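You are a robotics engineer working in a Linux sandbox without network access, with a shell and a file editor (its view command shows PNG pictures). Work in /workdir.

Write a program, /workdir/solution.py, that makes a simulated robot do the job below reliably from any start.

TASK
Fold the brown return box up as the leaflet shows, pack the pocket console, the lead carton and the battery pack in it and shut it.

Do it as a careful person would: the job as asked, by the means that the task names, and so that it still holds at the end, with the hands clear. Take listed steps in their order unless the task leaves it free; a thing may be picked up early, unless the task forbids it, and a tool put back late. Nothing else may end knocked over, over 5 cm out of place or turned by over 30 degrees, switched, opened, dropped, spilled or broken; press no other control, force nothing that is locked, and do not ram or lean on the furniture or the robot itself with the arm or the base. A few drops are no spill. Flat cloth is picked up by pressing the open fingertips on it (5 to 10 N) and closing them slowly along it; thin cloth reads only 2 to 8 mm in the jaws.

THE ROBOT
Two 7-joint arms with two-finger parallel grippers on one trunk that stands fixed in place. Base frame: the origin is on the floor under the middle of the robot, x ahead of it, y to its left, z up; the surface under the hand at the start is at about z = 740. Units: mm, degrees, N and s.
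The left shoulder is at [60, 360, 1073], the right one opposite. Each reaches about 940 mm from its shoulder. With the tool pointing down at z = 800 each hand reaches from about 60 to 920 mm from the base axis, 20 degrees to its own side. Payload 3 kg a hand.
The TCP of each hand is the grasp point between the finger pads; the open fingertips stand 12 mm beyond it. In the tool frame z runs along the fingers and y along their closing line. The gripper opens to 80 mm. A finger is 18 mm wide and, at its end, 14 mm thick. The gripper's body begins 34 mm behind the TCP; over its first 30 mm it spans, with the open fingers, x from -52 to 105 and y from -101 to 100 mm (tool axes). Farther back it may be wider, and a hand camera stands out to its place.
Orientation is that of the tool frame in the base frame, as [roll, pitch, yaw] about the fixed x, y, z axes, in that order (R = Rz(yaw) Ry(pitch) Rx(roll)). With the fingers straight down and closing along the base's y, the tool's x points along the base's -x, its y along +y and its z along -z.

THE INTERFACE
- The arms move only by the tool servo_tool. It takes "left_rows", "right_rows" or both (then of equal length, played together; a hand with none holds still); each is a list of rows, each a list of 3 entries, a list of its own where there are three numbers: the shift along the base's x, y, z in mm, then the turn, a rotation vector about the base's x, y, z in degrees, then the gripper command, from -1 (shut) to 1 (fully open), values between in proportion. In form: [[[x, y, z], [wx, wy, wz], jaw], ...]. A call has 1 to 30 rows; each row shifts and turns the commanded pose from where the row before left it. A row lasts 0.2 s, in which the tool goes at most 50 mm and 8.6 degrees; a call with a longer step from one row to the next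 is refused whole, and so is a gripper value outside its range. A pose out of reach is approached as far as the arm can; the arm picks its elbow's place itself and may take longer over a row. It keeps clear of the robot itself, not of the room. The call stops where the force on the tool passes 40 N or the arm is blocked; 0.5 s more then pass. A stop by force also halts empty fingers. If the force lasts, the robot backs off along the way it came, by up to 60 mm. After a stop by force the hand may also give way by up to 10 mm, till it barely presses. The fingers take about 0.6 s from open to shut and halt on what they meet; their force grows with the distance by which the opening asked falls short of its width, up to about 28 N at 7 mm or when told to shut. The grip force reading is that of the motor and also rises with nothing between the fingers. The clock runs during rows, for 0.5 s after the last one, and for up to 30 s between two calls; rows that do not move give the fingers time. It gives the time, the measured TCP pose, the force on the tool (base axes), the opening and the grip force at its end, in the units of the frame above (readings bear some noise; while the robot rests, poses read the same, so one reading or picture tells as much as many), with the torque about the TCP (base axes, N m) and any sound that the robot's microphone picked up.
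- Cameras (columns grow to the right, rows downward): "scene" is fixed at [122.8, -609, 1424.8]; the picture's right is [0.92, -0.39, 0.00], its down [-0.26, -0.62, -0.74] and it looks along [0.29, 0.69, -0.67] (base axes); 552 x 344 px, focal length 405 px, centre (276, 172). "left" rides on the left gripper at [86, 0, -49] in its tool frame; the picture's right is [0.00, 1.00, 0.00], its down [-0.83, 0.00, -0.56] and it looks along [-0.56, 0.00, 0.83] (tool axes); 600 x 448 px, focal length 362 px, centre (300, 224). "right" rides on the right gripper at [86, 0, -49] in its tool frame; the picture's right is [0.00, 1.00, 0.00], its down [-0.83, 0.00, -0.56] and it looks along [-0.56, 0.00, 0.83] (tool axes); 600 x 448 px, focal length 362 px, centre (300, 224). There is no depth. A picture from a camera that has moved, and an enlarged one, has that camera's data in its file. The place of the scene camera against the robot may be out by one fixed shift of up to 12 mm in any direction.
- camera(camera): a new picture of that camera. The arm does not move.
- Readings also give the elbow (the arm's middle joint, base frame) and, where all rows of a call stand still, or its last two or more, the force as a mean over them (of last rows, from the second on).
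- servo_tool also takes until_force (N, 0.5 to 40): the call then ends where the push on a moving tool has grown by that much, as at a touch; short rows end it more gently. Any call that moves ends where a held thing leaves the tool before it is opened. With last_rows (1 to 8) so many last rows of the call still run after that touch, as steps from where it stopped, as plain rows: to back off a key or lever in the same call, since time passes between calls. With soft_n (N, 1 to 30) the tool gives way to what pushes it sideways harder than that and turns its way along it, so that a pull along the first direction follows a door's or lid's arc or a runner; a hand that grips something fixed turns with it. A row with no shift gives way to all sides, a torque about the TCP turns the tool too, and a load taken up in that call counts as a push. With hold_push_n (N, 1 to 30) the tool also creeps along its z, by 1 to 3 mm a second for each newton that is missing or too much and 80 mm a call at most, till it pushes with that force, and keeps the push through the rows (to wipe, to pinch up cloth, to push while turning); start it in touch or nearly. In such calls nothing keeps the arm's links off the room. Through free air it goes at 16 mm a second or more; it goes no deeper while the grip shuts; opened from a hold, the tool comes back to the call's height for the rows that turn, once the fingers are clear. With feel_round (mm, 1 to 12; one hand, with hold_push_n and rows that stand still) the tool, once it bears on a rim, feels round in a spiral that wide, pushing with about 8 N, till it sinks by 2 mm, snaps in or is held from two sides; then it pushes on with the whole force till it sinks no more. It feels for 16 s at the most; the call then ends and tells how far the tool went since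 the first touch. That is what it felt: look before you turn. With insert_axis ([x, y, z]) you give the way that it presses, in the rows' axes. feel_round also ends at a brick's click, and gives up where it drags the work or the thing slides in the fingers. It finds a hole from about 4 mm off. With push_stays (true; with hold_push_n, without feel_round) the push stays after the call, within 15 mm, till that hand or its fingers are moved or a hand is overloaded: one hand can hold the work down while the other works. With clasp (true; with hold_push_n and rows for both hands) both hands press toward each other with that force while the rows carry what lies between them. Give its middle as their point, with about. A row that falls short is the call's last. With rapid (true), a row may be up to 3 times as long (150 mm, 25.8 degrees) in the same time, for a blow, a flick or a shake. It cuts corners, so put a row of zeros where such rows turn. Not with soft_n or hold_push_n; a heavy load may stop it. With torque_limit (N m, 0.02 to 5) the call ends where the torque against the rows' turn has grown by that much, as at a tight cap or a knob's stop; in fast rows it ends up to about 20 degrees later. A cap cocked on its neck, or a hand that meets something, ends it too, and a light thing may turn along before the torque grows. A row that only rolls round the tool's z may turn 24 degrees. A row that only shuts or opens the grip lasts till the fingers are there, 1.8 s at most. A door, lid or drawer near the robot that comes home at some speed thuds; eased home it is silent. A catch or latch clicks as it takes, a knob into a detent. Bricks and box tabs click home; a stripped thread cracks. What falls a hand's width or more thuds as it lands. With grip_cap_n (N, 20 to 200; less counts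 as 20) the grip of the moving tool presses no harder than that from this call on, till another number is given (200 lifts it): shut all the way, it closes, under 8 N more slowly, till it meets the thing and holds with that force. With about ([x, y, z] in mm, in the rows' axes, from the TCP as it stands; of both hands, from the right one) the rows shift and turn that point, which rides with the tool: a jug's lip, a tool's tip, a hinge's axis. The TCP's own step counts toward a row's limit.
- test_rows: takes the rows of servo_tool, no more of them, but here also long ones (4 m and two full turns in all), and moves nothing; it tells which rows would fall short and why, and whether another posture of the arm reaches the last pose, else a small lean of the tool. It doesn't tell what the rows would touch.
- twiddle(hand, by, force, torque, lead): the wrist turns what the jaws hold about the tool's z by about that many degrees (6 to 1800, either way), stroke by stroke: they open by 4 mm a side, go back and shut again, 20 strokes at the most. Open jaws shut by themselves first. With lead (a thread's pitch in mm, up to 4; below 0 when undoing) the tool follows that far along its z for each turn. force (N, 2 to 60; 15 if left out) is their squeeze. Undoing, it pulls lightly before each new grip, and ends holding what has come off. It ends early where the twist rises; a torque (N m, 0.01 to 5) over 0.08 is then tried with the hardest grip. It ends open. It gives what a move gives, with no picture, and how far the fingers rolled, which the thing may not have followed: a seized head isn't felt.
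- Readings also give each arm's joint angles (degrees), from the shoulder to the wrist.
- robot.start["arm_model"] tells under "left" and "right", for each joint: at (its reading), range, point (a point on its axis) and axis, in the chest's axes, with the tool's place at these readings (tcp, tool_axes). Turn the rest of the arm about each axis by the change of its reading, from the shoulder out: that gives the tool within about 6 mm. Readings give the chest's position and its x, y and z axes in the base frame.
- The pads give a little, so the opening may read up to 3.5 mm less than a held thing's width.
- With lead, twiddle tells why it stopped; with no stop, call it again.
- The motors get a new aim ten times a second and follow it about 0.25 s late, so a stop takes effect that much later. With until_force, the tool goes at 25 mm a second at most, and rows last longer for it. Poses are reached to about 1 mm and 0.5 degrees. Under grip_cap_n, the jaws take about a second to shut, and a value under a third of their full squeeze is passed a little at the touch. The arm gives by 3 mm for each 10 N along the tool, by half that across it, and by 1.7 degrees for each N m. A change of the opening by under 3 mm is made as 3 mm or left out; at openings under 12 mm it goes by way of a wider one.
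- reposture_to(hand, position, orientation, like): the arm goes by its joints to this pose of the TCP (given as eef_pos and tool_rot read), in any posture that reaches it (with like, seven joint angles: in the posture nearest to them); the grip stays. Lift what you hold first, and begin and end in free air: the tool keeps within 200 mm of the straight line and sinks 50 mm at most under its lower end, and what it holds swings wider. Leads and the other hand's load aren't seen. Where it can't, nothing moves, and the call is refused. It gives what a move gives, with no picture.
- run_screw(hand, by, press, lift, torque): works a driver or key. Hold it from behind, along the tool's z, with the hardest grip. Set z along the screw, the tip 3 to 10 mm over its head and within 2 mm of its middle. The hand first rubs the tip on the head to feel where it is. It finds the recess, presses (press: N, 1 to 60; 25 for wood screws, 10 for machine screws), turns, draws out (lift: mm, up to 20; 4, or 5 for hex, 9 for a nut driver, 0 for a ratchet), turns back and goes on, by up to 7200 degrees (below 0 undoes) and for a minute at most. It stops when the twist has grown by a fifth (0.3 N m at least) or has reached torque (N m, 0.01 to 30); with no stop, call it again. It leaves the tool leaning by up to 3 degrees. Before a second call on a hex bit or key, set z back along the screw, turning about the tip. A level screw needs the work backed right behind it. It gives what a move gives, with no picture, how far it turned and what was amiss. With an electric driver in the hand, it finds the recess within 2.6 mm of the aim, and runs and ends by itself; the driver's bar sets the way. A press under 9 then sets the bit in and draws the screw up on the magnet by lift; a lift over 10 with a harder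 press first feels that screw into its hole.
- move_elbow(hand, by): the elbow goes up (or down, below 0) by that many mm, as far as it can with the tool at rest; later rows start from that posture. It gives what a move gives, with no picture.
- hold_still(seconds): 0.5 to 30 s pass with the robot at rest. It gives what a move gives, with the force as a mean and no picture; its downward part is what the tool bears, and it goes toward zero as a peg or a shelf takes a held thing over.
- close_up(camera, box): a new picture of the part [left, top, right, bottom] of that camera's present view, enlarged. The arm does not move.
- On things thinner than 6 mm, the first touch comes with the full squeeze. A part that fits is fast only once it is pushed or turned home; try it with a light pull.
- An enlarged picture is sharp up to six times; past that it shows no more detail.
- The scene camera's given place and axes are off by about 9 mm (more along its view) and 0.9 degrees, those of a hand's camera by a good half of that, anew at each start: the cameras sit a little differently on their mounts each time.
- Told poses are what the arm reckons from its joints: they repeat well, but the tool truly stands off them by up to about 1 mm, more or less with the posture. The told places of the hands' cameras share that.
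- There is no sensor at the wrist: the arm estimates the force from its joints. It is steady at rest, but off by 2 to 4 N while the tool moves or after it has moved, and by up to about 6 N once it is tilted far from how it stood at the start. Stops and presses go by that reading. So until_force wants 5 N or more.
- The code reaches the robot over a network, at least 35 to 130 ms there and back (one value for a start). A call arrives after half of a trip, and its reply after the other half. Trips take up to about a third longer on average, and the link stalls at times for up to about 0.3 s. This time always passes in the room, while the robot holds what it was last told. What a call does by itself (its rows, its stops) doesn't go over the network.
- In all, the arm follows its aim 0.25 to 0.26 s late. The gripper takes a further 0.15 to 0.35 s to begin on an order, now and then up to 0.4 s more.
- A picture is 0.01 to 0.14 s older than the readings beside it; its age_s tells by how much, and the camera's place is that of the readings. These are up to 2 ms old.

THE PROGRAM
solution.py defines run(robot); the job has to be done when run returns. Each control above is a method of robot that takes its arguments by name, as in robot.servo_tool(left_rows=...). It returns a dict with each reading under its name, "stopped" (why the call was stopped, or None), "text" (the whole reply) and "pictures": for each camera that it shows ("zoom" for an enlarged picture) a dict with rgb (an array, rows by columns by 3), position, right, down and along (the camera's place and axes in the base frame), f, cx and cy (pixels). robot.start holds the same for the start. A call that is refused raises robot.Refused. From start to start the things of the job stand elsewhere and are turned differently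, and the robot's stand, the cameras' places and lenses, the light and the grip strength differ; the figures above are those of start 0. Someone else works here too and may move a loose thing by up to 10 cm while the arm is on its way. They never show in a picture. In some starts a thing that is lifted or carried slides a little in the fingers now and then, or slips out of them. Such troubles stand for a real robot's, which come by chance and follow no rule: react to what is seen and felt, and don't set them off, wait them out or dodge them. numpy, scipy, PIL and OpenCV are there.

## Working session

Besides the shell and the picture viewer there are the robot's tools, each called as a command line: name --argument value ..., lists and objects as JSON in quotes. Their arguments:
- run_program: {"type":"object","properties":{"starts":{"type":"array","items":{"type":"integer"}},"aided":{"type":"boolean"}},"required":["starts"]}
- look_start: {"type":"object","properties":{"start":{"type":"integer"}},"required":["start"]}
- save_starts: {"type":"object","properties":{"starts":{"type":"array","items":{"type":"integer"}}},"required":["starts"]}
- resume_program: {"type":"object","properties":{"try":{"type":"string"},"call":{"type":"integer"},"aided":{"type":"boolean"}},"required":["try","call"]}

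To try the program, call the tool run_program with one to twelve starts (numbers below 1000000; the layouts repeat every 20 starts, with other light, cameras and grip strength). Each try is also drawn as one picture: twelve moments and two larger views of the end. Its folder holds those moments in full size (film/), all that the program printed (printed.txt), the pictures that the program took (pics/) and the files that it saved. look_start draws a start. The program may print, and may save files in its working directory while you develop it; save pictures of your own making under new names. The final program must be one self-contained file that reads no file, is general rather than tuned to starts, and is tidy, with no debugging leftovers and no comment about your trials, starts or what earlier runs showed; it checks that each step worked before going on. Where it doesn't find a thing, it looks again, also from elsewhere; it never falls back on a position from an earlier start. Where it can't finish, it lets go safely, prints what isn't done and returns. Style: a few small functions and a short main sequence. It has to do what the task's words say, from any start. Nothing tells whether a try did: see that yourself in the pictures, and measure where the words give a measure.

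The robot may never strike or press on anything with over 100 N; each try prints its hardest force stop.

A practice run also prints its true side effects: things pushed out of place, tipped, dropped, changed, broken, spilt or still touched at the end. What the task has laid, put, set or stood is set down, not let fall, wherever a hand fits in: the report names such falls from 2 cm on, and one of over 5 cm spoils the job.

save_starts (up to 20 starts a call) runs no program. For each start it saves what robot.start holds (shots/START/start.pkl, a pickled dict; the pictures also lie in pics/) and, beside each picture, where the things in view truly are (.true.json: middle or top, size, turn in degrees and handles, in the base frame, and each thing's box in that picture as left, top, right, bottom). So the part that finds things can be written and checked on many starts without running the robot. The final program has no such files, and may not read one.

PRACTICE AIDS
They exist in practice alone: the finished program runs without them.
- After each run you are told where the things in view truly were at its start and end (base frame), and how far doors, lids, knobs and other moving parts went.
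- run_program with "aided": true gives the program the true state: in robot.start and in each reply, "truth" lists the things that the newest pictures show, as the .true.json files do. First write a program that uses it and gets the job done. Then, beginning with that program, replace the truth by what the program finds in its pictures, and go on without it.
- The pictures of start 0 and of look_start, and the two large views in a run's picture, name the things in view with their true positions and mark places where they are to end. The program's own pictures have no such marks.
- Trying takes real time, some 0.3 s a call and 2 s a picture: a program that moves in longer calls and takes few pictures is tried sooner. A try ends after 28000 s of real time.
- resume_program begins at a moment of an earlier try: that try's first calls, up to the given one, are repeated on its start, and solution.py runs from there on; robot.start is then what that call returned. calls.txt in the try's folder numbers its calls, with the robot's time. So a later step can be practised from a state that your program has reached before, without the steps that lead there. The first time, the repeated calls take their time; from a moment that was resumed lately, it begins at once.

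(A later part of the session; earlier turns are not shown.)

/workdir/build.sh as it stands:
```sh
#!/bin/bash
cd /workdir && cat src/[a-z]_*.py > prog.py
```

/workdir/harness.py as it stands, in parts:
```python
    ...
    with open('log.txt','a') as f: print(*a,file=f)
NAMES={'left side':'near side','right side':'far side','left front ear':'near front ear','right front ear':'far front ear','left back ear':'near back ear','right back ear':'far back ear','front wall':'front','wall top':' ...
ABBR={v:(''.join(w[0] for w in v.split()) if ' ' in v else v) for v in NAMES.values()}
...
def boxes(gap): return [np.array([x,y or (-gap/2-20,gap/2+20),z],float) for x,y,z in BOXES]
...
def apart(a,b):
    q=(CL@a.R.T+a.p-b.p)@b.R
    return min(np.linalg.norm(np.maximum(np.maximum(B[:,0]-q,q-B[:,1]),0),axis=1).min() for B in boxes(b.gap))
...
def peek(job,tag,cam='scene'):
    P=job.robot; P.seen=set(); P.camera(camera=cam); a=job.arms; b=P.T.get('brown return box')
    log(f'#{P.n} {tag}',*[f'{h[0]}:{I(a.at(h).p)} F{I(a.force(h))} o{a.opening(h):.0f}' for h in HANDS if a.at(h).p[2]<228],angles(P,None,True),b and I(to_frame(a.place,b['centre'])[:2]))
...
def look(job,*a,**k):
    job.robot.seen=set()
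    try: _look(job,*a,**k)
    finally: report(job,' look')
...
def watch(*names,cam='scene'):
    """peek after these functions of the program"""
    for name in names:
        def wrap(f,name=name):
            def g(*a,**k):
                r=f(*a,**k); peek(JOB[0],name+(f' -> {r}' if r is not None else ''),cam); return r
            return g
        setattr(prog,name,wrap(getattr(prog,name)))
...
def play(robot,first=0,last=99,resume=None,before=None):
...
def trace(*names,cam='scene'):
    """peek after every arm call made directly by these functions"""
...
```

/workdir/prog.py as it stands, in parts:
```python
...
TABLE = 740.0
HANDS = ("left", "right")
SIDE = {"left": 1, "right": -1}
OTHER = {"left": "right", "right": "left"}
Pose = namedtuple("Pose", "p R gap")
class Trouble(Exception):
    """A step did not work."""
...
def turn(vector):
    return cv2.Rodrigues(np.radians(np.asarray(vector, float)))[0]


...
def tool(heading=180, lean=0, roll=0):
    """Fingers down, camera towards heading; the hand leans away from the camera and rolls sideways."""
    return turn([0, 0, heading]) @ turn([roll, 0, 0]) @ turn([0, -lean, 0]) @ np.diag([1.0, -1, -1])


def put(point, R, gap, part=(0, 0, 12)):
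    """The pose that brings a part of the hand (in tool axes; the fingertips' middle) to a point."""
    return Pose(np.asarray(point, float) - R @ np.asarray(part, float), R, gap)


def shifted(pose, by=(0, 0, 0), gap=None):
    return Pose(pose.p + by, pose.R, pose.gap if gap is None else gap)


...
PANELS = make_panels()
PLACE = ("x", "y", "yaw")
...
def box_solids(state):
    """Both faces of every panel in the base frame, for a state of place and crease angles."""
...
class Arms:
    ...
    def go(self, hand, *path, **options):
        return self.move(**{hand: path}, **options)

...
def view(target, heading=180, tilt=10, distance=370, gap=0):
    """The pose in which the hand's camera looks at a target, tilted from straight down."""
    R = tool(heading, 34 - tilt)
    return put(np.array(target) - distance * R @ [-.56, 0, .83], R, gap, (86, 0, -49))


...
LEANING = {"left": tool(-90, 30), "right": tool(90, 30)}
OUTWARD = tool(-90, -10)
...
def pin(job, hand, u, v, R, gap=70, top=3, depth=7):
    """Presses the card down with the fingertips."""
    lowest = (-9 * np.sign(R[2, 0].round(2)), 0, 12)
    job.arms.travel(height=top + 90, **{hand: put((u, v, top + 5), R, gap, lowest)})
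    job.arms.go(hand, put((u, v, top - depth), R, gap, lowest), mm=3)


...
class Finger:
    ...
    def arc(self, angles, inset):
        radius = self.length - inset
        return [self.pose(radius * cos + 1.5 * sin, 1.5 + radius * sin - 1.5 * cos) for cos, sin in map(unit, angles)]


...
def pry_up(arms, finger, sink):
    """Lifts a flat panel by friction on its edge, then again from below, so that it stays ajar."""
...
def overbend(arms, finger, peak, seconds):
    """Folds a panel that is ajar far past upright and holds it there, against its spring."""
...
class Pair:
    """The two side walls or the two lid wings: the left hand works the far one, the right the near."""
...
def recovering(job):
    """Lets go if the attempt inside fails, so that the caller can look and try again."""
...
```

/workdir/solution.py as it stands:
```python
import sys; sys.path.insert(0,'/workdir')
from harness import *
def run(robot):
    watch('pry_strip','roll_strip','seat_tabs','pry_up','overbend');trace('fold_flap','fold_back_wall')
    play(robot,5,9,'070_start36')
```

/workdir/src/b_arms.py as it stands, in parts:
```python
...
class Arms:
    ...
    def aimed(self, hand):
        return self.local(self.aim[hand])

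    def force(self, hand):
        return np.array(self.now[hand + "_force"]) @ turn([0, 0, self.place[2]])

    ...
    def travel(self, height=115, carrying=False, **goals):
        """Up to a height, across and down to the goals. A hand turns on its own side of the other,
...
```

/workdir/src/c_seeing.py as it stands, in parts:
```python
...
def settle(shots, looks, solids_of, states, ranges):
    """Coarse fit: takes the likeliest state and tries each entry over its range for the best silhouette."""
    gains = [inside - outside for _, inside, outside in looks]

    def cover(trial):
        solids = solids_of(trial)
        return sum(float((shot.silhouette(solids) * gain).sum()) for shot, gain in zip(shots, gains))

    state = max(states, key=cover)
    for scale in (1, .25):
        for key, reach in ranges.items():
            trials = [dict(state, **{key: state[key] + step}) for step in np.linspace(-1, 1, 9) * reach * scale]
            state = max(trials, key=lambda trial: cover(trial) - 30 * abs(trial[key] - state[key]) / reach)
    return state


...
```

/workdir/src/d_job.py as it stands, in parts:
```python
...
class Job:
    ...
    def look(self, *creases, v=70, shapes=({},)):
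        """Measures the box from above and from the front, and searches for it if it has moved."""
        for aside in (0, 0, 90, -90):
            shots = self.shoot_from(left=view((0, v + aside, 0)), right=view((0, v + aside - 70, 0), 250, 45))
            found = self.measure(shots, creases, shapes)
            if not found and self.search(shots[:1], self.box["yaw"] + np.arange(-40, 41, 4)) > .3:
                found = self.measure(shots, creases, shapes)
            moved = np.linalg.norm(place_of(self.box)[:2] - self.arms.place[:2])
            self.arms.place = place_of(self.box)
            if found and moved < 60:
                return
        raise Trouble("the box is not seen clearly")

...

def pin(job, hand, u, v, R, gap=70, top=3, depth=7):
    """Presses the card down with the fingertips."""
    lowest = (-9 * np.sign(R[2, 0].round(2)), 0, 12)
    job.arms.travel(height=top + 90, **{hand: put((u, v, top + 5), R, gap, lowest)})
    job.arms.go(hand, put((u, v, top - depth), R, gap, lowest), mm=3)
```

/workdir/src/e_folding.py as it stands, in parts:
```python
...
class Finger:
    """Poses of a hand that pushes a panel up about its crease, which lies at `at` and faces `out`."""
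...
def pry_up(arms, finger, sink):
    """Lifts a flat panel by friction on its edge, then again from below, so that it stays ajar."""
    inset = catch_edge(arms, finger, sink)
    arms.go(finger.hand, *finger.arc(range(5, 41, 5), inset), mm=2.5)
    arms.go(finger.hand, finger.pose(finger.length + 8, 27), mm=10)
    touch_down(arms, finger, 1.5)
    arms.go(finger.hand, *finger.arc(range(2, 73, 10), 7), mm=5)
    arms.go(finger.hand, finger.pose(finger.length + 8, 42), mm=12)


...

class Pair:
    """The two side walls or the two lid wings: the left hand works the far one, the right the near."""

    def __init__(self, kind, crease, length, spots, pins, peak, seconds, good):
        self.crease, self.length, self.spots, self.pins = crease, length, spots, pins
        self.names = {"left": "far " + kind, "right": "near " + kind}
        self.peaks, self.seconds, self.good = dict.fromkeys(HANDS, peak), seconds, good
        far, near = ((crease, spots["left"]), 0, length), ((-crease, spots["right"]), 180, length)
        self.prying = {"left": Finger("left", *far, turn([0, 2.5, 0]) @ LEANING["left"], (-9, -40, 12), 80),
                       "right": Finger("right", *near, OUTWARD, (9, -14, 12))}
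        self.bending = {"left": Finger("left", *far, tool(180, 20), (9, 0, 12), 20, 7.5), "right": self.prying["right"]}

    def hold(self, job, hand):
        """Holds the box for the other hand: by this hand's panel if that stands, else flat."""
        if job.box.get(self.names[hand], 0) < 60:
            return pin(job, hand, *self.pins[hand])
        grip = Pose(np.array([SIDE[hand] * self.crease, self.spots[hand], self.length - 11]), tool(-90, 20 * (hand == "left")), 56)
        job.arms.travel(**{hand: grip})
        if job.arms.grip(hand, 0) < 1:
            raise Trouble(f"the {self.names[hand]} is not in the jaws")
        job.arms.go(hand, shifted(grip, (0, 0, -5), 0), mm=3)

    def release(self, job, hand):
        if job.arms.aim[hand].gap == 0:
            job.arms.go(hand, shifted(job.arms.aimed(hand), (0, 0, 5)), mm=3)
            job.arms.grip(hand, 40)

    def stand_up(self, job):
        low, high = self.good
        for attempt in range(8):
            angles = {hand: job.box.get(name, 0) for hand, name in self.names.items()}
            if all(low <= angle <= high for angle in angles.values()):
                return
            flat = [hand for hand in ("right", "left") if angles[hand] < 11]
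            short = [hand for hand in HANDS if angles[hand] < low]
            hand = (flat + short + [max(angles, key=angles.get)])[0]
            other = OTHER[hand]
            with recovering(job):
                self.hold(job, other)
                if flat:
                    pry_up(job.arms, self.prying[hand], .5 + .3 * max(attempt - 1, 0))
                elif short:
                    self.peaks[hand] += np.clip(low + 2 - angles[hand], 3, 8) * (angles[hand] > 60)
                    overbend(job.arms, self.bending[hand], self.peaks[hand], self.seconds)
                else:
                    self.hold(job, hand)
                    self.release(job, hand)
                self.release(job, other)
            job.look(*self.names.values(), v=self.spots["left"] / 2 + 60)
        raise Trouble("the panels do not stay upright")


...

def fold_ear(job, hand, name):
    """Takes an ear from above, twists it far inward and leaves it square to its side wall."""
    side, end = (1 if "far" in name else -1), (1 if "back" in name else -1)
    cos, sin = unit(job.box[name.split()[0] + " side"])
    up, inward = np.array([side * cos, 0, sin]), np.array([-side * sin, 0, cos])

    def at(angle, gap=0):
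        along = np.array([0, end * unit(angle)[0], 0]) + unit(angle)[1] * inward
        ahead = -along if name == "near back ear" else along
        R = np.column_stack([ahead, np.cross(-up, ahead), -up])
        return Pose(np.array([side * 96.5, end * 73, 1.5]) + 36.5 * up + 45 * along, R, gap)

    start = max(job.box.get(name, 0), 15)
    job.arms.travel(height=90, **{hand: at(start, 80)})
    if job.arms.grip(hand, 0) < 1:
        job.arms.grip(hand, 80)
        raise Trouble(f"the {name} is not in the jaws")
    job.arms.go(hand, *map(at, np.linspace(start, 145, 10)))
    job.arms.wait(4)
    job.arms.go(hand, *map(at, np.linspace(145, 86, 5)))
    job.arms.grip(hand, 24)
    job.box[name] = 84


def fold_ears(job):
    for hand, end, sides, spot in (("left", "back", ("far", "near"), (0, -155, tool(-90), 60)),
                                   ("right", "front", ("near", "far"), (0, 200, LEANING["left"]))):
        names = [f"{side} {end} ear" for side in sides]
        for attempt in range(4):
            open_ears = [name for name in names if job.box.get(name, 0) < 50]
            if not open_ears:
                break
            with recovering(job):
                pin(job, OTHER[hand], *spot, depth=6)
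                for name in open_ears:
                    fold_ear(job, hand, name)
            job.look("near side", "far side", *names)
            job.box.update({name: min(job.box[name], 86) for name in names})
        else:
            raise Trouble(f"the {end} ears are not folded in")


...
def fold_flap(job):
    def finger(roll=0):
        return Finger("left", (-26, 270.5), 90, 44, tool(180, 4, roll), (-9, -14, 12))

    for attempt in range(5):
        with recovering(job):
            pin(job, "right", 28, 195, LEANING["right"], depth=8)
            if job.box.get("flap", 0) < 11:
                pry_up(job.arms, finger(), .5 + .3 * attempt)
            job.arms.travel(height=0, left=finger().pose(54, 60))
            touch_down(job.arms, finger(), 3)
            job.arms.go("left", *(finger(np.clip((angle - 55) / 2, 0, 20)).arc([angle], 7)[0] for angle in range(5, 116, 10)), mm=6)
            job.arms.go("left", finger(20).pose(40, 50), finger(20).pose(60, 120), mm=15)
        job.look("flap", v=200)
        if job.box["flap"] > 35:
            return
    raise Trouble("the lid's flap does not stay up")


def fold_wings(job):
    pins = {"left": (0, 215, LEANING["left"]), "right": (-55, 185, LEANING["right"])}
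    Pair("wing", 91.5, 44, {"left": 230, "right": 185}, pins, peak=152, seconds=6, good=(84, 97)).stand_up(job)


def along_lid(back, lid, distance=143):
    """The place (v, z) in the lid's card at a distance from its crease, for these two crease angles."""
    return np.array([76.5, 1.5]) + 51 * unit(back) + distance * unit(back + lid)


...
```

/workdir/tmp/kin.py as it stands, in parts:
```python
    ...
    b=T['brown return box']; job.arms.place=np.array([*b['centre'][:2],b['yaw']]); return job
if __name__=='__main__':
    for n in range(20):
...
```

```bash
cd /workdir; ./l 240 80; cat dev.py | head -80; grep -n -i "wing" runs/04[015]_start5/solution.py | head -30
```

```text
/workdir/runs/072_start36
== 5 make room for the lid from call 193
#202 t420  look [452. 122.   3.] err[ 0.3  0.5 -0.2] F4 ns=89 fs=89 nfe=90(84) nbe=82(87) fbe=83(81) front=90 top=80(88) inner=99(92)
== 6 crease the flap from call 202
#218 pry_up l:(-36,337,56) F(1,-0,0) o0 r:(29,195,18) F(-1,-3,12) o70 flap=32 (3,-2)
#220 fold_flap:864 l:(-36,339,73) F(2,-0,-1) o0 r:(29,195,18) F(-1,-2,12) o70  (3,-2)
#224 fold_flap:866 l:(-36,275,45) F(2,3,3) o0 r:(29,195,18) F(-1,-3,12) o70 flap=108 (3,-2)
#226 fold_flap:867 l:(-36,348,128) F(1,-1,1) o0 r:(29,195,18) F(0,-0,11) o70 flap=53 (3,-2)
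#232 t478  look [455. 120.   3.] err[0.4 0.  0.2] F14 nfe=90(84) ffe=90(84) nbe=82(87) top=80(88) inner=99(92)
== 7 crease the wings from call 232
  #248 CLOSE hands 0 table 45 <fold_wings:876/stand_up:717/pry_up:663>
  #249 CLOSE hands 0 table 79 <fold_wings:876/stand_up:717/pry_up:664>
#250 pry_up l:(2,213,17) F(3,-0,22) o70 r:(-159,189,57) F(-1,-0,1) o0 nw=10 (3,1)
#254 t514  look [458. 121.   3.] err[0.8 0.1 0.4] F26 nfe=90(84) ffe=90(84) nbe=82(87) top=80(88) inner=99(92)
  #269 CLOSE hands 0 table 45 <fold_wings:876/stand_up:717/pry_up:663>
  #270 CLOSE hands 0 table 79 <fold_wings:876/stand_up:717/pry_up:664>
#271 pry_up l:(1,213,18) F(-1,-1,24) o70 r:(-160,188,56) F(-1,-1,1) o0 nw=31 (0,-0)
#275 t550  look [459. 122.   3.] err[0.6 0.9 0.4] F28 nfe=90(84) ffe=90(84) nbe=82(87) top=80(88) inner=99(92)
  #288 CLOSE hands 2 table 32 <fold_wings:876/stand_up:717/pry_up:663>
  #289 CLOSE hands 2 table 67 <fold_wings:876/stand_up:717/pry_up:664>
#290 pry_up l:(105,228,60) F(1,-1,1) o80 r:(-58,185,18) F(-2,-1,13) o70 nw=1 (2,2)
#295 t595  look [461. 122.   4.] err[ 0.4  0.3 -0.2] F15 nfe=90(84) ffe=90(84) nbe=82(87) top=80(88) inner=99(92)
  #309 CLOSE hands 2 table 32 <fold_wings:876/stand_up:717/pry_up:663>
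  #310 CLOSE hands 2 table 67 <fold_wings:876/stand_up:717/pry_up:664>
#311 pry_up l:(105,228,60) F(-1,1,0) o80 r:(-58,185,18) F(-3,-1,14) o70  (-0,2)
#316 t639  look [461. 123.   4.] err[0.5 0.2 0.1] F15 nfe=90(84) ffe=90(84) nbe=82(87) top=80(88) inner=99(92)
  #329 CLOSE hands 2 table 32 <fold_wings:876/stand_up:717/pry_up:663>
  #330 CLOSE hands 2 table 67 <fold_wings:876/stand_up:717/pry_up:664>
#331 pry_up l:(106,228,60) F(-1,1,3) o80 r:(-57,184,18) F(-3,1,12) o70  (2,1)
#336 t682  look [464. 122.   4.] err[0.9 0.2 0.5] F14 nfe=90(84) ffe=90(84) nbe=82(87) top=80(88) inner=99(92)
  #352 CLOSE hands 0 table 45 <fold_wings:876/stand_up:717/pry_up:663>
  #353 CLOSE hands 0 table 79 <fold_wings:876/stand_up:717/pry_up:664>
#354 pry_up l:(4,213,18) F(3,-1,15) o70 r:(-160,187,56) F(-0,-1,2) o0 nw=29 (1,-0)
#358 t719  look [465. 123.   5.] err[0.4 0.7 0.5] F18 nfe=90(84) ffe=90(84) nbe=82(87) top=80(88) inner=99(92)
  #371 CLOSE hands 2 table 32 <fold_wings:876/stand_up:717/pry_up:663>
  #372 CLOSE hands 2 table 67 <fold_wings:876/stand_up:717/pry_up:664>
#373 pry_up l:(106,229,60) F(-1,0,3) o80 r:(-57,184,18) F(-4,-1,14) o70 nw=2 (1,1)
#378 t764  look [468. 122.   5.] err[ 0.6  0.5 -0.3] F16 nfe=90(84) ffe=90(84) nbe=82(87) top=80(88) inner=99(92)
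  #391 CLOSE hands 2 table 32 <fold_wings:876/stand_up:717/pry_up:663>
  #392 CLOSE hands 2 table 67 <fold_wings:876/stand_up:717/pry_up:664>
#393 pry_up l:(106,228,60) F(-0,-0,2) o80 r:(-57,184,18) F(-3,-2,15) o70  (1,1)
#398 t810  look [469. 123.   5.] err[-0.1 -0.1 -0.1] F15 nfe=90(84) ffe=90(84) nbe=82(87) top=80(88) inner=99(92)
FAILED the panels do not stay upright
"""Development helpers (not part of the final program)."""
import numpy as np, time
from scipy.spatial.transform import Rotation as Rot
np.set_printoptions(precision=1, suppress=True, linewidth=200)
def rot(ax,a): return Rot.from_euler(ax,a,degrees=True).as_matrix()
def Rx(a): return rot('x',a)
def Ry(a): return rot('y',a)
def Rz(a): return rot('z',a)
def R_of(rpy): return Rot.from_euler('xyz', rpy, degrees=True).as_matrix()
def rv(R): return Rot.from_matrix(R).as_rotvec(degrees=True)
DOWN=np.diag([-1.,1,-1])
SHORT={'left side':'sL','right side':'sR','left front ear':'efL','right front ear':'efR','left back ear':'ebL','right back ear':'ebR','front wall':'fw','wall top':'wt','inner wall':'iw','back wall':'bw','lid':'lid','left lid wing':'wL','right lid wing':'wR','lid flap':'fl'}
def log(*a):
    with open('log.txt','a') as f: print(*a,file=f)
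class Bot:
    def __init__(s,robot):
        s.r=robot; s.st=robot.start; s.jaw={h:np.clip(s.st[h+'_opening']/40-1,-1,1) for h in('left','right')}
        s.T={}; s.note(s.st); s.t0=time.time(); s.cmd={h:s.pose(h) for h in ('left','right')}; s.n=0
    def note(s,st):
        s.seen=set()
        for t in st.get('truth',[]): s.T[t['name']]=t; s.seen.add(t['name'])
    def pose(s,h): return np.array(s.st[h+'_eef_pos']),R_of(s.st[h+'_tool_rot'])
    def frame(s):
        b=s.T['brown return box']; s.c=np.array([*b['centre'][:2],740.]); s.B=Rz(b['yaw'])
    def W(s,p): return s.c+s.B@np.array(p,float)
    def L(s,p): return s.B.T@(np.array(p)-s.c)
    def angles(s):
        b=s.T['brown return box']
        return ' '.join(f"{v}={s.T['brown return box '+k]['now']:.0f}" for k,v in SHORT.items() if 'brown return box '+k in s.seen and abs(s.T['brown return box '+k]['now'])>.5)+f" | {b['centre']} y{b['yaw']} t{b['tilt']}"
    def call(s,**kw):
        s.st=s.r.servo_tool(**kw); s.note(s.st); s.n+=1
        for h in ('left','right'):
            if h+'_rows' in kw:
                p,R=s.cmd[h]
                for d,w,j in kw[h+'_rows']: p=p+np.array(d); R=Rot.from_rotvec(w,degrees=True).as_matrix()@R
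                s.cmd[h]=s.pose(h) if s.st['stopped'] else (p,R)
                e=np.linalg.norm(s.cmd[h][0]-s.pose(h)[0])
                if e>12: log('  OFF',h,s.B.T@(s.pose(h)[0]-s.cmd[h][0]),s.st['text']); raise SystemExit
        for l in s.st['text'].split('\n'):
            if not l.startswith(('left','right','chest','time_s','stops so far')) and 'as much as was asked' not in l: log('  TXT',l[:200])
        if s.st['stopped'] and 'until_force' not in kw:
            s.show('STOPPED'); s.cmd={h:s.pose(h) for h in s.cmd}
            if 'held thing' not in str(s.st['stopped']): raise SystemExit
        return s.st
    def hold(s,t=0.5): s.n+=1; s.st=s.r.hold_still(seconds=t); s.note(s.st)
    def pic(s,cam):
        s.n+=1; r=s.r.camera(camera=cam); s.note(r); return r['pictures'][cam]
    def rows(s,h,pts,mm,deg):
        p0,R0=s.cmd[h]; out=[]
        for pt in pts:
            p,R=np.array(pt[0],float),pt[1]
            if len(pt)>2: s.jaw[h]=pt[2]
            d=p-p0; w=rv(R@R0.T); n=int(max(np.linalg.norm(d)/mm,np.linalg.norm(w)/deg))+1
            out+=[[list(d/n),list(w/n),float(s.jaw[h])]]*n; p0,R0=p,R
        return out
    def go(s,h,pts,mm=30,deg=6,**kw):
        rows=s.rows(h,pts,mm,deg)
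        for i in range(0,len(rows),30):
            if s.call(**{h+'_rows':rows[i:i+30]},**kw)['stopped']: return False
        return True
    def gob(s,h,pts,**kw): return s.go(h,[(s.W(p[0]),s.B@p[1],*p[2:]) for p in pts],**kw)
    def show(s,tag='',hs=('left','right')):
        log(f"#{s.n} {tag} t={s.st['time_s']:.1f}",*[f"{h[0]}:{s.L(s.pose(h)[0])} F{s.B.T@np.array(s.st[h+'_force'])} o{s.st[h+'_opening']}" for h in hs],s.angles())

def cs(a): return np.cos(np.radians(a)),np.sin(np.radians(a))
def tool(cam,lean=0,roll=0):
    """camera side points to heading cam (deg, box frame); hand leans away from it; roll about that heading"""
    return Rz(cam)@Rx(roll)@Ry(-lean)@np.diag([1.,-1,-1])
def TP(tip,R,off=(-9,0,12),jaw=None):
    p=np.array(tip,float)-R@np.array(off,float)
    return (p,R) if jaw is None else (p,R,jaw)
def both(b,paths,mm=30,deg=6,**kw):
    """paths: hand -> equally long lists of (p,R[,jaw]) in the box frame"""
    cur=dict(b.cmd); rows={h:[] for h in paths}
    for k in range(len(next(iter(paths.values())))):
        seg={}
        for h,P in paths.items():
            p,R=b.W(P[k][0]),b.B@P[k][1]
            if len(P[k])>2: b.jaw[h]=P[k][2]
            seg[h]=(p-cur[h][0],rv(R@cur[h][1].T)); cur[h]=(p,R)
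```

```bash
cd /workdir; cat > solution.py <<'E'
import sys; sys.path.insert(0,'/workdir')
from harness import *
def run(robot):
    def test(job):
        P=Pair("wing", 91.5, 44, {"left": 215, "right": 195}, {}, peak=152, seconds=6, good=(84, 97))
        pin(job,'left',45,215,LEANING['left'],gap=50,depth=8)
        pry_up(job.arms,P.prying['right'],.5); peek(job,'pried')
        overbend(job.arms,P.bending['right'],160,6); peek(job,'bent')
        job.look('near wing','far wing','flap',v=175)
        pin(job,'right',-55,170,OUTWARD,gap=20,depth=8)
        pry_up(job.arms,P.prying['left'],.5); peek(job,'pried')
        overbend(job.arms,P.bending['left'],160,6); peek(job,'bent')
        job.look('near wing','far wing','flap',v=175)
    trace('catch_edge','pry_up')
    play(robot,7,7,'072_start36',test)
E
```

```text
(no output)
```

resume_program --try "072_start36" --call 232 --aided true

```text
start 36: the program ran to its end; ended at 597 s after 73 calls; force stops 0; side effects: none; picture: runs/073_start36/film.png
truly, at the start (base frame, mm): brown return box middle [474.0, 181.0, 741.0], turned 23.0 degrees; pocket console middle [527.0, -152.0, 757.0], turned -179.0 degrees; brown return box inside top [474.0, 182.0, 743.0], turned 23.0 degrees; lead carton middle [525.0, -242.0, 758.0], turned 174.0 degrees; battery pack middle [522.0, -327.0, 756.0], turned -176.0 degrees; order board middle [525.0, -232.0, 744.0], turned 178.0 degrees; brown return box right side middle [586.0, 229.0, 741.0], turned to 0.0 degrees (shut 90.0, open 0.0); brown return box front wall middle [515.0, 87.0, 741.0], turned to -0.0 degrees (shut 90.0, open 0.0); brown return box back wall middle [434.0, 274.0, 741.0], turned to -0.0 degrees (shut 90.0, open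 0.0); brown return box wall top middle [527.0, 60.0, 741.0], turned to -0.0 degrees (shut 90.0, open 0.0); brown return box right back ear middle [546.0, 323.0, 741.0], turned to 0.0 degrees (shut 90.0, open 0.0); brown return box right front ear middle [627.0, 135.0, 741.0], turned to -0.0 degrees (shut 90.0, open 0.0); brown return box inner wall middle [538.0, 34.0, 741.0], turned to -0.0 degrees (shut 90.0, open 0.0); yellow cloth middle [749.0, -314.0, 766.0], its own corners [[750.0, -332.0, 741.0], [741.0, -208.0, 741.0], [727.0, -393.0, 755.0], [770.0, -427.0, 741.0]], 20% lying open; red power lead middle [576.0, -524.0, 743.0]; brown return box left back ear middle [322.0, 225.0, 741.0], turned to 0.0 degrees (shut 90.0, open 0.0)
truly, at the end (base frame, mm): brown return box middle [457.0, 123.0, 742.0], turned 4.0 degrees; pocket console middle [527.0, -152.0, 757.0], turned -179.0 degrees; brown return box inside top [457.0, 124.0, 743.0], turned 4.0 degrees; lead carton middle [525.0, -242.0, 758.0], turned 174.0 degrees; battery pack middle [522.0, -327.0, 756.0], turned -176.0 degrees; brown return box wall top middle [462.0, 49.0, 793.0], turned to 80.4 degrees (shut 90.0, open 0.0); brown return box left front ear middle [394.0, 45.0, 768.0], turned to 89.6 degrees (shut 90.0, open 0.0); brown return box inner wall middle [461.0, 53.0, 769.0], turned to 98.6 degrees (shut 90.0, open 0.0); brown return box front wall middle [462.0, 46.0, 767.0], turned to 89.5 degrees (shut 90.0, open 0.0); brown return box left side middle [360.0, 117.0, 767.0], turned to 88.7 degrees (shut 90.0, open 0.0); brown return box right front ear middle [529.0, 54.0, 768.0], turned to 89.6 degrees (shut 90.0, open 0.0); brown return box left back ear middle [383.0, 196.0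, 768.0], turned to 80.6 degrees (shut 90.0, open 0.0); brown return box right side middle [554.0, 129.0, 767.0], turned to 88.9 degrees (shut 90.0, open 0.0); brown return box right back ear middle [521.0, 203.0, 768.0], turned to 83.2 degrees (shut 90.0, open 0.0); brown return box left lid wing middle [352.0, 319.0, 761.0], turned to 88.5 degrees (shut 90.0, open 0.0); brown return box back wall middle [451.0, 225.0, 742.0], turned to -0.0 degrees (shut 90.0, open 0.0)
truly, parts that move: brown return box right side turns from 90 (shut) to 0 (open) degrees: 0 at the start, 0 to 88.9 on the way, 88.9 at the end; brown return box front wall turns from 90 (shut) to 0 (open) degrees: -0 at the start, -0 to 89.6 on the way, 89.5 at the end; brown return box back wall turns from 90 (shut) to 0 (open) degrees: -0 at the start, -0 to 0.1 on the way, -0 at the end; brown return box wall top turns from 90 (shut) to 0 (open) degrees: -0 at the start, -0 to 81.5 on the way, 80.4 at the end; brown return box right back ear turns from 90 (shut) to 0 (open) degrees: 0 at the start, 0 to 83.3 on the way, 83.2 at the end; brown return box right front ear turns from 90 (shut) to 0 (open) degrees: -0 at the start, -0 to 89.6 on the way, 89.6 at the end; brown return box inner wall turns from 90 (shut) to 0 (open) degrees: -0 at the start, -0 to 98.9 on the way, 98.6 at the end; brown return box left back ear turns from 90 (shut) to 0 (open) degrees: 0 at the start, 0 to 82.1 on the way, 80.6 at the end
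```

```bash
cd /workdir; ./l 200 60
```

```text
/workdir/runs/073_start36
  #237 CLOSE hands 5 table 58 <pry_up:659/catch_edge:646>
#238 catch_edge:646 l:(44,214,18) F(-4,-1,27) o50 r:(-158,200,29) F(0,-0,0) o0 ns=89 fs=89 nfe=90 nbe=82 fbe=83 inner=99 flap=53 (-0,-0)
  #239 CLOSE hands 3 table 48 <pry_up:659/catch_edge:647/touch_down:639>
  #240 CLOSE hands 0 table 43 <pry_up:659/catch_edge:647/touch_down:640>
  #241 CLOSE hands 0 table 43 <pry_up:659/catch_edge:648>
#242 catch_edge:648 l:(44,214,18) F(-4,-1,27) o50 r:(-153,199,14) F(0,-0,-0) o0  (-0,-0)
  #243 CLOSE hands 0 table 43 <pry_up:659/catch_edge:651>
#244 catch_edge:651 l:(44,214,18) F(-3,-1,26) o50 r:(-148,200,14) F(-5,-2,2) o0  (-0,-0)
  #245 CLOSE hands 0 table 43 <pry_up:659/catch_edge:651>
#246 catch_edge:651 l:(45,214,18) F(-0,-1,25) o50 r:(-147,200,14) F(-7,-3,3) o0  (-0,-0)
  #247 CLOSE hands 0 table 43 <pry_up:659/catch_edge:651>
#248 catch_edge:651 l:(45,214,18) F(1,-1,24) o50 r:(-146,200,14) F(-8,-2,4) o0  (1,-0)
  #249 CLOSE hands 0 table 43 <pry_up:660>
#250 pry_up:660 l:(46,214,18) F(3,-1,24) o50 r:(-138,200,37) F(-8,1,1) o0 nw=33 (2,-0)
#252 pry_up:661 l:(46,214,18) F(2,-1,25) o50 r:(-157,199,41) F(-0,-1,1) o0 nw=11 (2,-0)
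  #253 CLOSE hands 3 table 50 <pry_up:662/touch_down:639>
  #254 CLOSE hands 1 table 45 <pry_up:662/touch_down:640>
  #255 CLOSE hands 1 table 45 <pry_up:663>
#256 pry_up:663 l:(46,214,18) F(3,-1,24) o50 r:(-120,199,50) F(-5,-1,0) o0 nw=67 (2,-0)
#258 pry_up:664 l:(46,214,18) F(3,-1,24) o50 r:(-158,200,57) F(1,-1,1) o0 nw=31 (2,-0)
#259 pried l:(46,214,18) F(3,-1,24) o50 r:(-158,200,57) F(1,-1,1) o0  (2,-0)
  #260 CLOSE hands 5 table 58 <overbend:669>
  #261 CLOSE hands 3 table 51 <overbend:670/touch_down:639>
  #262 CLOSE hands 3 table 46 <overbend:670/touch_down:640>
  #263 CLOSE hands 2 table 46 <overbend:671>
  #264 CLOSE hands 0 table 58 <overbend:672>
  #266 CLOSE hands 1 table 58 <overbend:674>
#267 bent l:(46,214,18) F(2,-1,24) o50 r:(-137,200,114) F(0,-0,1) o0 top=80 nw=90 (2,-0)
#271 t536  look [457. 121.   3.] err[ 0.2 -0.   0.3] F27 nfe=90(84) ffe=90(84) nbe=82(87) front=90 top=80(88) inner=99(92) nw=90(-79)
#276 catch_edge:646 l:(104,213,33) F(3,0,2) o80 r:(-55,177,16) F(-3,-2,13) o20  (-0,1)
#280 catch_edge:648 l:(100,213,18) F(3,-0,1) o80 r:(-55,177,16) F(-3,-2,13) o20  (-0,1)
#282 catch_edge:651 l:(94,215,18) F(12,1,0) o80 r:(-57,177,16) F(-4,-3,14) o20  (-0,2)
#284 pry_up:660 l:(83,214,44) F(2,-1,1) o80 r:(-57,177,16) F(-4,-3,14) o20  (-0,2)
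#286 pry_up:661 l:(104,214,45) F(-1,-1,3) o80 r:(-57,177,16) F(-4,-3,14) o20  (-0,2)
  #289 CLOSE hands 2 table 32 <pry_up:663>
#290 pry_up:663 l:(65,213,54) F(1,1,1) o80 r:(-57,177,16) F(-4,-2,13) o20  (-0,2)
  #291 CLOSE hands 2 table 67 <pry_up:664>
#292 pry_up:664 l:(104,214,60) F(0,1,2) o80 r:(-57,177,16) F(-4,-2,14) o20  (-0,2)
#293 pried l:(104,214,60) F(0,1,2) o80 r:(-57,177,16) F(-4,-2,14) o20  (-0,2)
  #298 CLOSE hands 1 table 48 <overbend:672>
  #300 CLOSE hands 1 table 48 <overbend:674>
#301 bent l:(135,216,108) F(1,-1,-1) o20 r:(-57,177,16) F(-3,-2,13) o20  (-0,2)
#305 t597  look [458. 123.   4.] err[ 0.7  0.2 -0.3] F15 nfe=90(84) ffe=90(84) nbe=81(87) top=80(88) inner=99(92) nw=88(-76)
== 7 end at call 305
```

```bash
cd /workdir; cat > tmp/c1.py <<'E'
import sys; sys.path.insert(0,'/workdir')
from harness import *
def P(u,v,R,gap): return put((u,v,3),R,gap,(-9*np.sign(R[2,0].round(2)),0,12))
for vl in (215,222,230):
  W=Pair("wing", 91.5, 44, {"left": vl, "right": 195}, {}, peak=152, seconds=6, good=(84, 97))
  for name,pinp in (('L-40,175',P(-40,175,LEANING['right'],60)),('L-40,160',P(-40,160,LEANING['right'],60)),('L-20,160',P(-20,160,LEANING['right'],60)),('L45-40,175',P(-40,175,tool(90,45),60)),('O-40,160',P(-40,160,OUTWARD,60)),('O-40,150',P(-40,150,tool(-90,-20),60))):
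    a=min(min(apart(p,pinp),apart(pinp,p)) for p in W.prying['left'].arc(range(2,73,10),7))
    b=min(min(apart(p,pinp),apart(pinp,p)) for p in W.bending['left'].arc(range(5,166,10),9))
    print(vl,name,round(a),round(b))
for vr in (185,195):
  W=Pair("wing", 91.5, 44, {"left": 220, "right": vr}, {}, peak=152, seconds=6, good=(84, 97))
  for name,pinp in (('45,215',P(45,215,LEANING['left'],50)),('45,230',P(45,230,LEANING['left'],50)),('55,230',P(55,230,LEANING['left'],40)),('70,230',P(70,230,LEANING['left'],20))):
    a=min(min(apart(p,pinp),apart(pinp,p)) for p in W.prying['right'].arc(range(2,73,10),7))
    b=min(min(apart(p,pinp),apart(pinp,p)) for p in W.bending['right'].arc(range(5,166,10),9))
    print(vr,name,round(a),round(b))
E
python3 tmp/c1.py
```

```text
215 L-40,175 0 1
215 L-40,160 0 1
215 L-20,160 0 0
215 L45-40,175 17 1
215 O-40,160 5 1
215 O-40,150 14 1
222 L-40,175 0 1
222 L-40,160 1 1
222 L-20,160 1 0
222 L45-40,175 23 1
222 O-40,160 11 1
222 O-40,150 18 1
230 L-40,175 0 1
230 L-40,160 8 1
230 L-20,160 8 0
230 L45-40,175 29 1
230 O-40,160 12 1
230 O-40,150 24 1
185 45,215 5 0
185 45,230 20 0
185 55,230 20 7
185 70,230 22 21
195 45,215 0 0
195 45,230 10 0
195 55,230 10 7
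195 70,230 13 11
```

```bash
cd /workdir; python3 - <<'E'
import re
p='src/c_seeing.py'; s=open(p).read()
s=s.replace("""            trials = [dict(state, **{key: state[key] + step}) for step in np.linspace(-1, 1, 9) * reach * scale]
""","""            values = state[key] + np.linspace(-1, 1, 9) * reach * scale
            trials = [dict(state, **{key: value if key in PLACE else max(value, 0)}) for value in values]
""")
open(p,'w').write(s)
p='src/d_job.py'; s=open(p).read()
a=s.index('def pin(')
s=s[:a]+'''def pin(job, hand, u, v, R, gap=70, top=3, force=18):
    """Presses the card down with the fingertips."""
    lowest = (-9 * np.sign(R[2, 0].round(2)), 0, 12)
    job.arms.travel(height=top + 90, **{hand: put((u, v, top + 5), R, gap, lowest)})
    idle = job.arms.force(hand)[2]
    for depth in (6, 8, 11, 14):
        job.arms.go(hand, put((u, v, top - depth), R, gap, lowest), mm=3)
        if job.arms.force(hand)[2] - idle > force:
            return
'''
open(p,'w').write(s)
p='src/e_folding.py'; s=open(p).read()
a=s.index('class Pair:'); b=s.index('def fold_ear(')
s=s[:a]+'''class Pair:
    """The two side walls or the two lid wings: the left hand works the far one, the right the near."""

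    def __init__(self, kind, crease, length, spots, pins, far_tip, good):
        self.crease, self.length, self.spots, self.pins, self.good = crease, length, spots, pins, good
        self.names = {"left": "far " + kind, "right": "near " + kind}
        far, near = ((crease, spots["left"]), 0, length), ((-crease, spots["right"]), 180, length)
        self.prying = {"left": Finger("left", *far, turn([0, 2.5, 0]) @ LEANING["left"], (-9, -40, 12), 80),
                       "right": Finger("right", *near, OUTWARD, (9, -14, 12))}
        self.bending = {"left": Finger("left", *far, *far_tip), "right": self.prying["right"]}

    def pinch(self, job, hand):
        grip = Pose(np.array([SIDE[hand] * self.crease, self.spots[hand], self.length - 11]), tool(-90, 20 * (hand == "left")), 56)
        job.arms.travel(**{hand: grip})
        if job.arms.grip(hand, 0) < 1:
            raise Trouble(f"the {self.names[hand]} is not in the jaws")
        job.arms.go(hand, shifted(grip, (0, 0, -5), 0), mm=3)

    def release(self, job, hand):
        job.arms.go(hand, shifted(job.arms.aimed(hand), (0, 0, 5)), mm=3)
        job.arms.grip(hand, 40)

    def stand_up(self, job, seconds):
        """Pries both panels up and overbends them till they stay upright. The other hand holds the box."""
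        (low, high), peaks = self.good, dict.fromkeys(HANDS, 160)
        for attempt in range(9):
            angles = {hand: job.box.get(name, 0) for hand, name in self.names.items()}
            if all(low <= angle <= high for angle in angles.values()):
                return
            flat = [hand for hand in ("right", "left") if angles[hand] < 11]
            short = [hand for hand in HANDS if angles[hand] < low]
            hand = (flat + short + [max(angles, key=angles.get)])[0]
            other = OTHER[hand]
            in_the_way = angles[other] > 60 and self.length > 46
            with recovering(job):
                self.pinch(job, other) if in_the_way else pin(job, other, *self.pins[other])
                if flat:
                    pry_up(job.arms, self.prying[hand], .5 + .3 * max(attempt - 1, 0))
                elif short:
                    peaks[hand] += np.clip(low + 2 - angles[hand], 3, 8) * (angles[hand] > 60)
                    overbend(job.arms, self.bending[hand], peaks[hand], seconds)
                else:
                    self.pinch(job, hand)
                    self.release(job, hand)
                if in_the_way:
                    self.release(job, other)
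            job.look(*self.names.values(), v=self.spots["left"] / 2 + 60)
        raise Trouble("the panels do not stay upright")


def fold_sides(job):
    pins = {"left": (0, 20, LEANING["left"]), "right": (-55, -45, OUTWARD)}
    far_tip = tool(180, 20), (9, 0, 12), 20, 7.5
    Pair("side", 96.5, 51.5, {"left": 20, "right": -30}, pins, far_tip, good=(85, 92)).stand_up(job, 8)


'''+s[b:]
s=s.replace("pin(job, OTHER[hand], *spot, depth=6)","pin(job, OTHER[hand], *spot, force=12)")
s=s.replace('LEANING["right"], depth=8)','LEANING["right"])')
a=s.index('def fold_wings('); b=s.index('def along_lid(')
s=s[:a]+'''def fold_wings(job):
    pins = {"left": (55, 232, LEANING["left"], 12), "right": (-40, 180, tool(90, 40), 60)}
    far_tip = LEANING["left"], (-9, 14, 12)
    Pair("wing", 91.5, 44, {"left": 222, "right": 190}, pins, far_tip, good=(84, 97)).stand_up(job, 6)


'''+s[b:]
open(p,'w').write(s)
E
./build.sh; cat > tmp/c1.py <<'E'
import sys; sys.path.insert(0,'/workdir')
from harness import *
def P(u,v,R,gap,top=3): return put((u,v,top),R,gap,(-9*np.sign(R[2,0].round(2)),0,12))
def to_box(p,state):
    st=dict(state,x=0,y=0,yaw=0); out=(99,'')
    for name,so in zip(PANELS,box_solids(st)):
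        o=so.reshape(-1,3)-[0,0,TABLE]; f=so[1]-[0,0,TABLE]
        pts=np.concatenate([np.linspace(a,b,40) for face in so-[0,0,TABLE] for a,b in zip(face,np.roll(face,-1,0))])
        q=(pts-p.p)@p.R
        d=min(np.linalg.norm(np.maximum(np.maximum(B[:,0]-q,q-B[:,1]),0),axis=1).min() for B in boxes(p.gap)[1:])
        out=min(out,(round(d),name))
    return out
TRAY={'near side':89,'far side':89,'near front ear':90,'far front ear':90,'near back ear':80,'far back ear':80,'front':90,'top':85,'inner':95}
if __name__=='__main__':
  W=Pair("wing", 91.5, 44, {"left": 222, "right": 190}, {}, (LEANING["left"], (-9, 14, 12)), good=(84, 97))
  pr=P(-40,180,tool(90,40),60); pl=P(55,232,LEANING['left'],12)
  st=dict(TRAY,flap=53,**{'near wing':90,'far wing':90})
  print(to_box(pr,st),to_box(pl,st))
  for h,pp in (('left',pr),('right',pl)):
    for nm,path in (('pry',W.prying[h].arc(range(2,73,10),7)),('bend',W.bending[h].arc(range(5,166,10),9))):
        print(h,nm,round(min(min(apart(p,pp),apart(pp,p)) for p in path)),min(to_box(p,dict(TRAY,flap=53)) for p in path))
E
python3 tmp/c1.py
cat > solution.py <<'E'
import sys; sys.path.insert(0,'/workdir')
from harness import *
def run(robot):
    watch('pry_up','overbend');trace('fold_back_wall')
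    play(robot,7,9,'072_start36')
E
```

```text
(2, 'near back ear') (0, 'flap')
left pry 7 (3, 'flap')
left bend 14 (8, 'flap')
right pry 17 (26, 'near side')
right bend 7 (6, 'near back ear')
```

```bash
cd /workdir; cat > tmp/c2.py <<'E'
import sys; sys.path.insert(0,'/workdir/tmp')
from c1 import *
st=dict(TRAY,flap=53,**{'near wing':90,'far wing':90})
for vr in (186,190):
  W=Pair("wing", 91.5, 44, {"left": 218, "right": vr}, {}, (LEANING["left"], (-9, 14, 12)), good=(84, 97))
  for u,v,l in ((55,232,20),(55,222,25),(60,220,25),(60,225,20),(60,215,30),(65,225,22)):
    pp=P(u,v,tool(-90,l),4)
    print(vr,u,v,l,to_box(pp,st),[round(min(min(apart(p,pp),apart(pp,p)) for p in path)) for path in (W.prying['right'].arc(range(2,73,10),7),W.bending['right'].arc(range(5,166,10),9))])
for u,v,l in ((-40,185,40),(-35,185,38),(-25,180,40),(-30,180,36)):
    pp=P(u,v,tool(90,l),60)
    print(u,v,l,to_box(pp,st),[round(min(min(apart(p,pp),apart(pp,p)) for p in path)) for path in (W.prying['left'].arc(range(2,73,10),7),W.bending['left'].arc(range(5,166,10),9))])
E
python3 tmp/c2.py
```

```text
186 55 232 20 (0, 'far wing') [12, 7]
186 55 222 25 (0, 'far wing') [7, 7]
186 60 220 25 (0, 'far wing') [5, 5]
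186 60 225 20 (0, 'far wing') [5, 5]
186 60 215 30 (0, 'far wing') [4, 5]
186 65 225 22 (0, 'far wing') [8, 7]
190 55 232 20 (0, 'far wing') [8, 7]
190 55 222 25 (0, 'far wing') [3, 3]
190 60 220 25 (0, 'far wing') [1, 1]
190 60 225 20 (0, 'far wing') [2, 1]
190 60 215 30 (0, 'far wing') [1, 1]
190 65 225 22 (0, 'far wing') [4, 4]
-40 185 40 (5, 'near wing') [0, 7]
-35 185 38 (5, 'near wing') [0, 2]
-25 180 40 (4, 'near back ear') [3, 7]
-30 180 36 (9, 'near wing') [0, 0]
```

```bash
cd /workdir; python3 - <<'E'
p='src/e_folding.py'; s=open(p).read()
s=s.replace("""            in_the_way = angles[other] > 60 and self.length > 46
            with recovering(job):
                self.pinch(job, other) if in_the_way else pin(job, other, *self.pins[other])
""","""            with recovering(job):
                if angles[other] > 60:
                    self.pinch(job, other)
                else:
                    pin(job, other, *self.pins[other])
""").replace("if in_the_way:","if angles[other] > 60:")
s=s.replace('"left": (55, 232, LEANING["left"], 12)','"left": (50, 232, tool(-90, 20), 30)').replace('{"left": 222, "right": 190}','{"left": 222, "right": 187}')
open(p,'w').write(s)
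E
./build.sh; cat solution.py; grep -n "in_the_way" prog.py
```

```text
import sys; sys.path.insert(0,'/workdir')
from harness import *
def run(robot):
    watch('pry_up','overbend');trace('fold_back_wall')
    play(robot,7,9,'072_start36')
```

resume_program --try "072_start36" --call 232 --aided true

```text
start 36: the program ran to its end; ended at 720 s after 123 calls; force stops 0; side effects: parcel right dust is still touched; picture: runs/074_start36/film.png
truly, at the start (base frame, mm): brown return box middle [474.0, 181.0, 741.0], turned 23.0 degrees; pocket console middle [527.0, -152.0, 757.0], turned -179.0 degrees; brown return box inside top [474.0, 182.0, 743.0], turned 23.0 degrees; lead carton middle [525.0, -242.0, 758.0], turned 174.0 degrees; battery pack middle [522.0, -327.0, 756.0], turned -176.0 degrees; order board middle [525.0, -232.0, 744.0], turned 178.0 degrees; brown return box right side middle [586.0, 229.0, 741.0], turned to 0.0 degrees (shut 90.0, open 0.0); brown return box front wall middle [515.0, 87.0, 741.0], turned to -0.0 degrees (shut 90.0, open 0.0); brown return box back wall middle [434.0, 274.0, 741.0], turned to -0.0 degrees (shut 90.0, open 0.0); brown return box wall top middle [527.0, 60.0, 741.0], turned to -0.0 degrees (shut 90.0, open 0.0); brown return box right back ear middle [546.0, 323.0, 741.0], turned to 0.0 degrees (shut 90.0, open 0.0); brown return box right front ear middle [627.0, 135.0, 741.0], turned to -0.0 degrees (shut 90.0, open 0.0); brown return box inner wall middle [538.0, 34.0, 741.0], turned to -0.0 degrees (shut 90.0, open 0.0); yellow cloth middle [749.0, -314.0, 766.0], its own corners [[750.0, -332.0, 741.0], [741.0, -208.0, 741.0], [727.0, -393.0, 755.0], [770.0, -427.0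, 741.0]], 20% lying open; red power lead middle [576.0, -524.0, 743.0]; brown return box left back ear middle [322.0, 225.0, 741.0], turned to 0.0 degrees (shut 90.0, open 0.0)
truly, at the end (base frame, mm): brown return box middle [462.0, 121.0, 742.0], turned 4.0 degrees; pocket console middle [527.0, -152.0, 757.0], turned -179.0 degrees; brown return box inside top [462.0, 122.0, 743.0], turned 4.0 degrees; lead carton middle [525.0, -242.0, 758.0], turned 174.0 degrees; battery pack middle [522.0, -327.0, 756.0], turned -176.0 degrees; brown return box right lid wing middle [540.0, 329.0, 761.0], turned to 89.5 degrees (shut 90.0, open 0.0); brown return box lid middle [448.0, 320.0, 741.0], turned to -0.0 degrees (shut 90.0, open 0.0); brown return box left lid wing middle [357.0, 316.0, 761.0], turned to 91.3 degrees (shut 90.0, open 0.0); brown return box lid flap middle [442.0, 403.0, 758.0], turned to 52.9 degrees (shut 90.0, open 0.0); brown return box left back ear middle [388.0, 193.0, 768.0], turned to 82.1 degrees (shut 90.0, open 0.0); brown return box right back ear middle [525.0, 202.0, 768.0], turned to 83.2 degrees (shut 90.0, open 0.0); brown return box back wall middle [455.0, 223.0, 742.0], turned to -0.0 degrees (shut 90.0, open 0.0); brown return box left side middle [365.0, 114.0, 767.0], turned to 88.7 degrees (shut 90.0, open 0.0); brown return box right side middle [559.0, 128.0, 767.0], turned to 88.9 degrees (shut 90.0, open 0.0); brown return box left front ear middle [400.0, 43.0, 768.0], turned to 89.6 degrees (shut 90.0, open 0.0); brown return box wall top middle [467.0, 47.0, 793.0], turned to 80.4 degrees (shut 90.0, open 0.0)
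truly, parts that move: brown return box right side turns from 90 (shut) to 0 (open) degrees: 0 at the start, 0 to 88.9 on the way, 88.9 at the end; brown return box front wall turns from 90 (shut) to 0 (open) degrees: -0 at the start, -0 to 89.5 on the way, 89.5 at the end; brown return box back wall turns from 90 (shut) to 0 (open) degrees: -0 at the start, -0 to -0 on the way, -0 at the end; brown return box wall top turns from 90 (shut) to 0 (open) degrees: -0 at the start, -0 to 80.5 on the way, 80.4 at the end; brown return box right back ear turns from 90 (shut) to 0 (open) degrees: 0 at the start, 0 to 83.3 on the way, 83.2 at the end; brown return box right front ear turns from 90 (shut) to 0 (open) degrees: -0 at the start, -0 to 89.6 on the way, 89.6 at the end; brown return box inner wall turns from 90 (shut) to 0 (open) degrees: -0 at the start, -0 to 98.6 on the way, 98.6 at the end; brown return box left back ear turns from 90 (shut) to 0 (open) degrees: 0 at the start, 0 to 82.1 on the way, 82.1 at the end
```

```bash
cd /workdir; ./l 200 60
```

```text
/workdir/runs/074_start36
== 7 crease the wings from call 233
#252 pry_up l:(53,228,17) F(3,-1,18) o30 r:(-159,191,56) F(1,-1,0) o0 ns=89 fs=89 nfe=90 nbe=82 fbe=83 inner=99 nw=10 flap=53 (4,-0)
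#256 t516  look [459. 120.   4.] err[0.1 0.5 0.6] F24 nfe=90(84) ffe=90(84) nbe=82(87) front=90 top=80(88) inner=99(92)
#275 pry_up l:(52,227,17) F(-0,-1,24) o30 r:(-159,191,56) F(-0,-0,0) o0 nw=30 (2,0)
#279 t554  look [461. 121.   4.] err[ 0.1  0.3 -0.3] F27 nfe=90(84) nbe=82(87) top=80(88) inner=99(92)
  #294 CLOSE hands 4 table 32 <fold_wings:881/stand_up:719/pry_up:666>
  #295 CLOSE hands 4 table 67 <fold_wings:881/stand_up:719/pry_up:667>
#296 pry_up l:(104,221,59) F(-2,1,1) o80 r:(-42,177,18) F(-3,-4,21) o60 fw=34 (-0,1)
#301 t600  look [461. 122.   4.] err[ 0.5 -0.1  0.1] F22 nfe=90(84) ffe=90(84) nbe=82(87) top=80(88) inner=99(92)
#314 overbend l:(137,220,115) F(0,2,1) o0 r:(-40,177,18) F(-2,-2,20) o60 fw=93 (1,0)
#319 t647  look [462. 122.   4.] err[0.9 0.3 0.1] F20 nfe=90(84) ffe=90(84) nbe=82(87) top=80(88) inner=99(92)
#331 overbend l:(95,223,33) F(2,1,13) o3 r:(-137,190,112) F(-1,-0,-0) o0 nw=91 fw=90 (3,-1)
#337 t686  look [463. 121.   4.] err[-0.1  0.2  0.3] F18 nfe=90(84) ffe=90(84) nbe=82(87) top=80(88) inner=99(92) nw=91(106)
  #342 <fold_wings:881/stand_up:724/pinch:693>
    J [22.2, 27.7, -21.7, 133.9, 62.5, 34.3, 40.0] [67.8, 42.7, -3.3, 87.4, 3.1, 49.7, -29.5]
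PRINT Looking again: the right hand fell short
#349 t709  look [463. 121.   4.] err[ 0.9 -0.   0.3] F16 nfe=90(84) ffe=90(84) nbe=82(87) top=80(88) inner=99(92) nw=91(106)
  #354 <fold_wings:881/stand_up:724/pinch:693>
    J [25.5, 28.4, -24.9, 133.7, 64.1, 35.5, 39.1] [66.8, 42.3, -2.4, 87.7, 2.8, 49.1, -30.0]
PRINT Looking again: the right hand fell short
#355 gave up l:(93,222,32) F(-2,-3,17) o3 r:(-89,172,122) F(-2,-0,0) o56  (-1,0)
```

```bash
cd /workdir; python3 - <<'E'
p='src/e_folding.py'; s=open(p).read()
s=s.replace("*finger.arc(range(2, 73, 10), 7), mm=5)","*finger.arc(range(2, 73, 10), 10), mm=5)")
s=s.replace("""        job.arms.travel(**{hand: grip})
        if job.arms.grip(hand, 0) < 1:
            raise Trouble(f"the {self.names""","""        job.arms.travel(height=88, **{hand: grip})
        if job.arms.grip(hand, 0) < 1:
            raise Trouble(f"the {self.names""")
open(p,'w').write(s)
p='src/d_job.py'; s=open(p).read()
s=s.replace("right=view((0, v + aside - 70, 0), 250, 45))","right=view((0, v + aside - 70, 0), 264, 45))")
open(p,'w').write(s)
E
./build.sh
```

```text
(no output)
```

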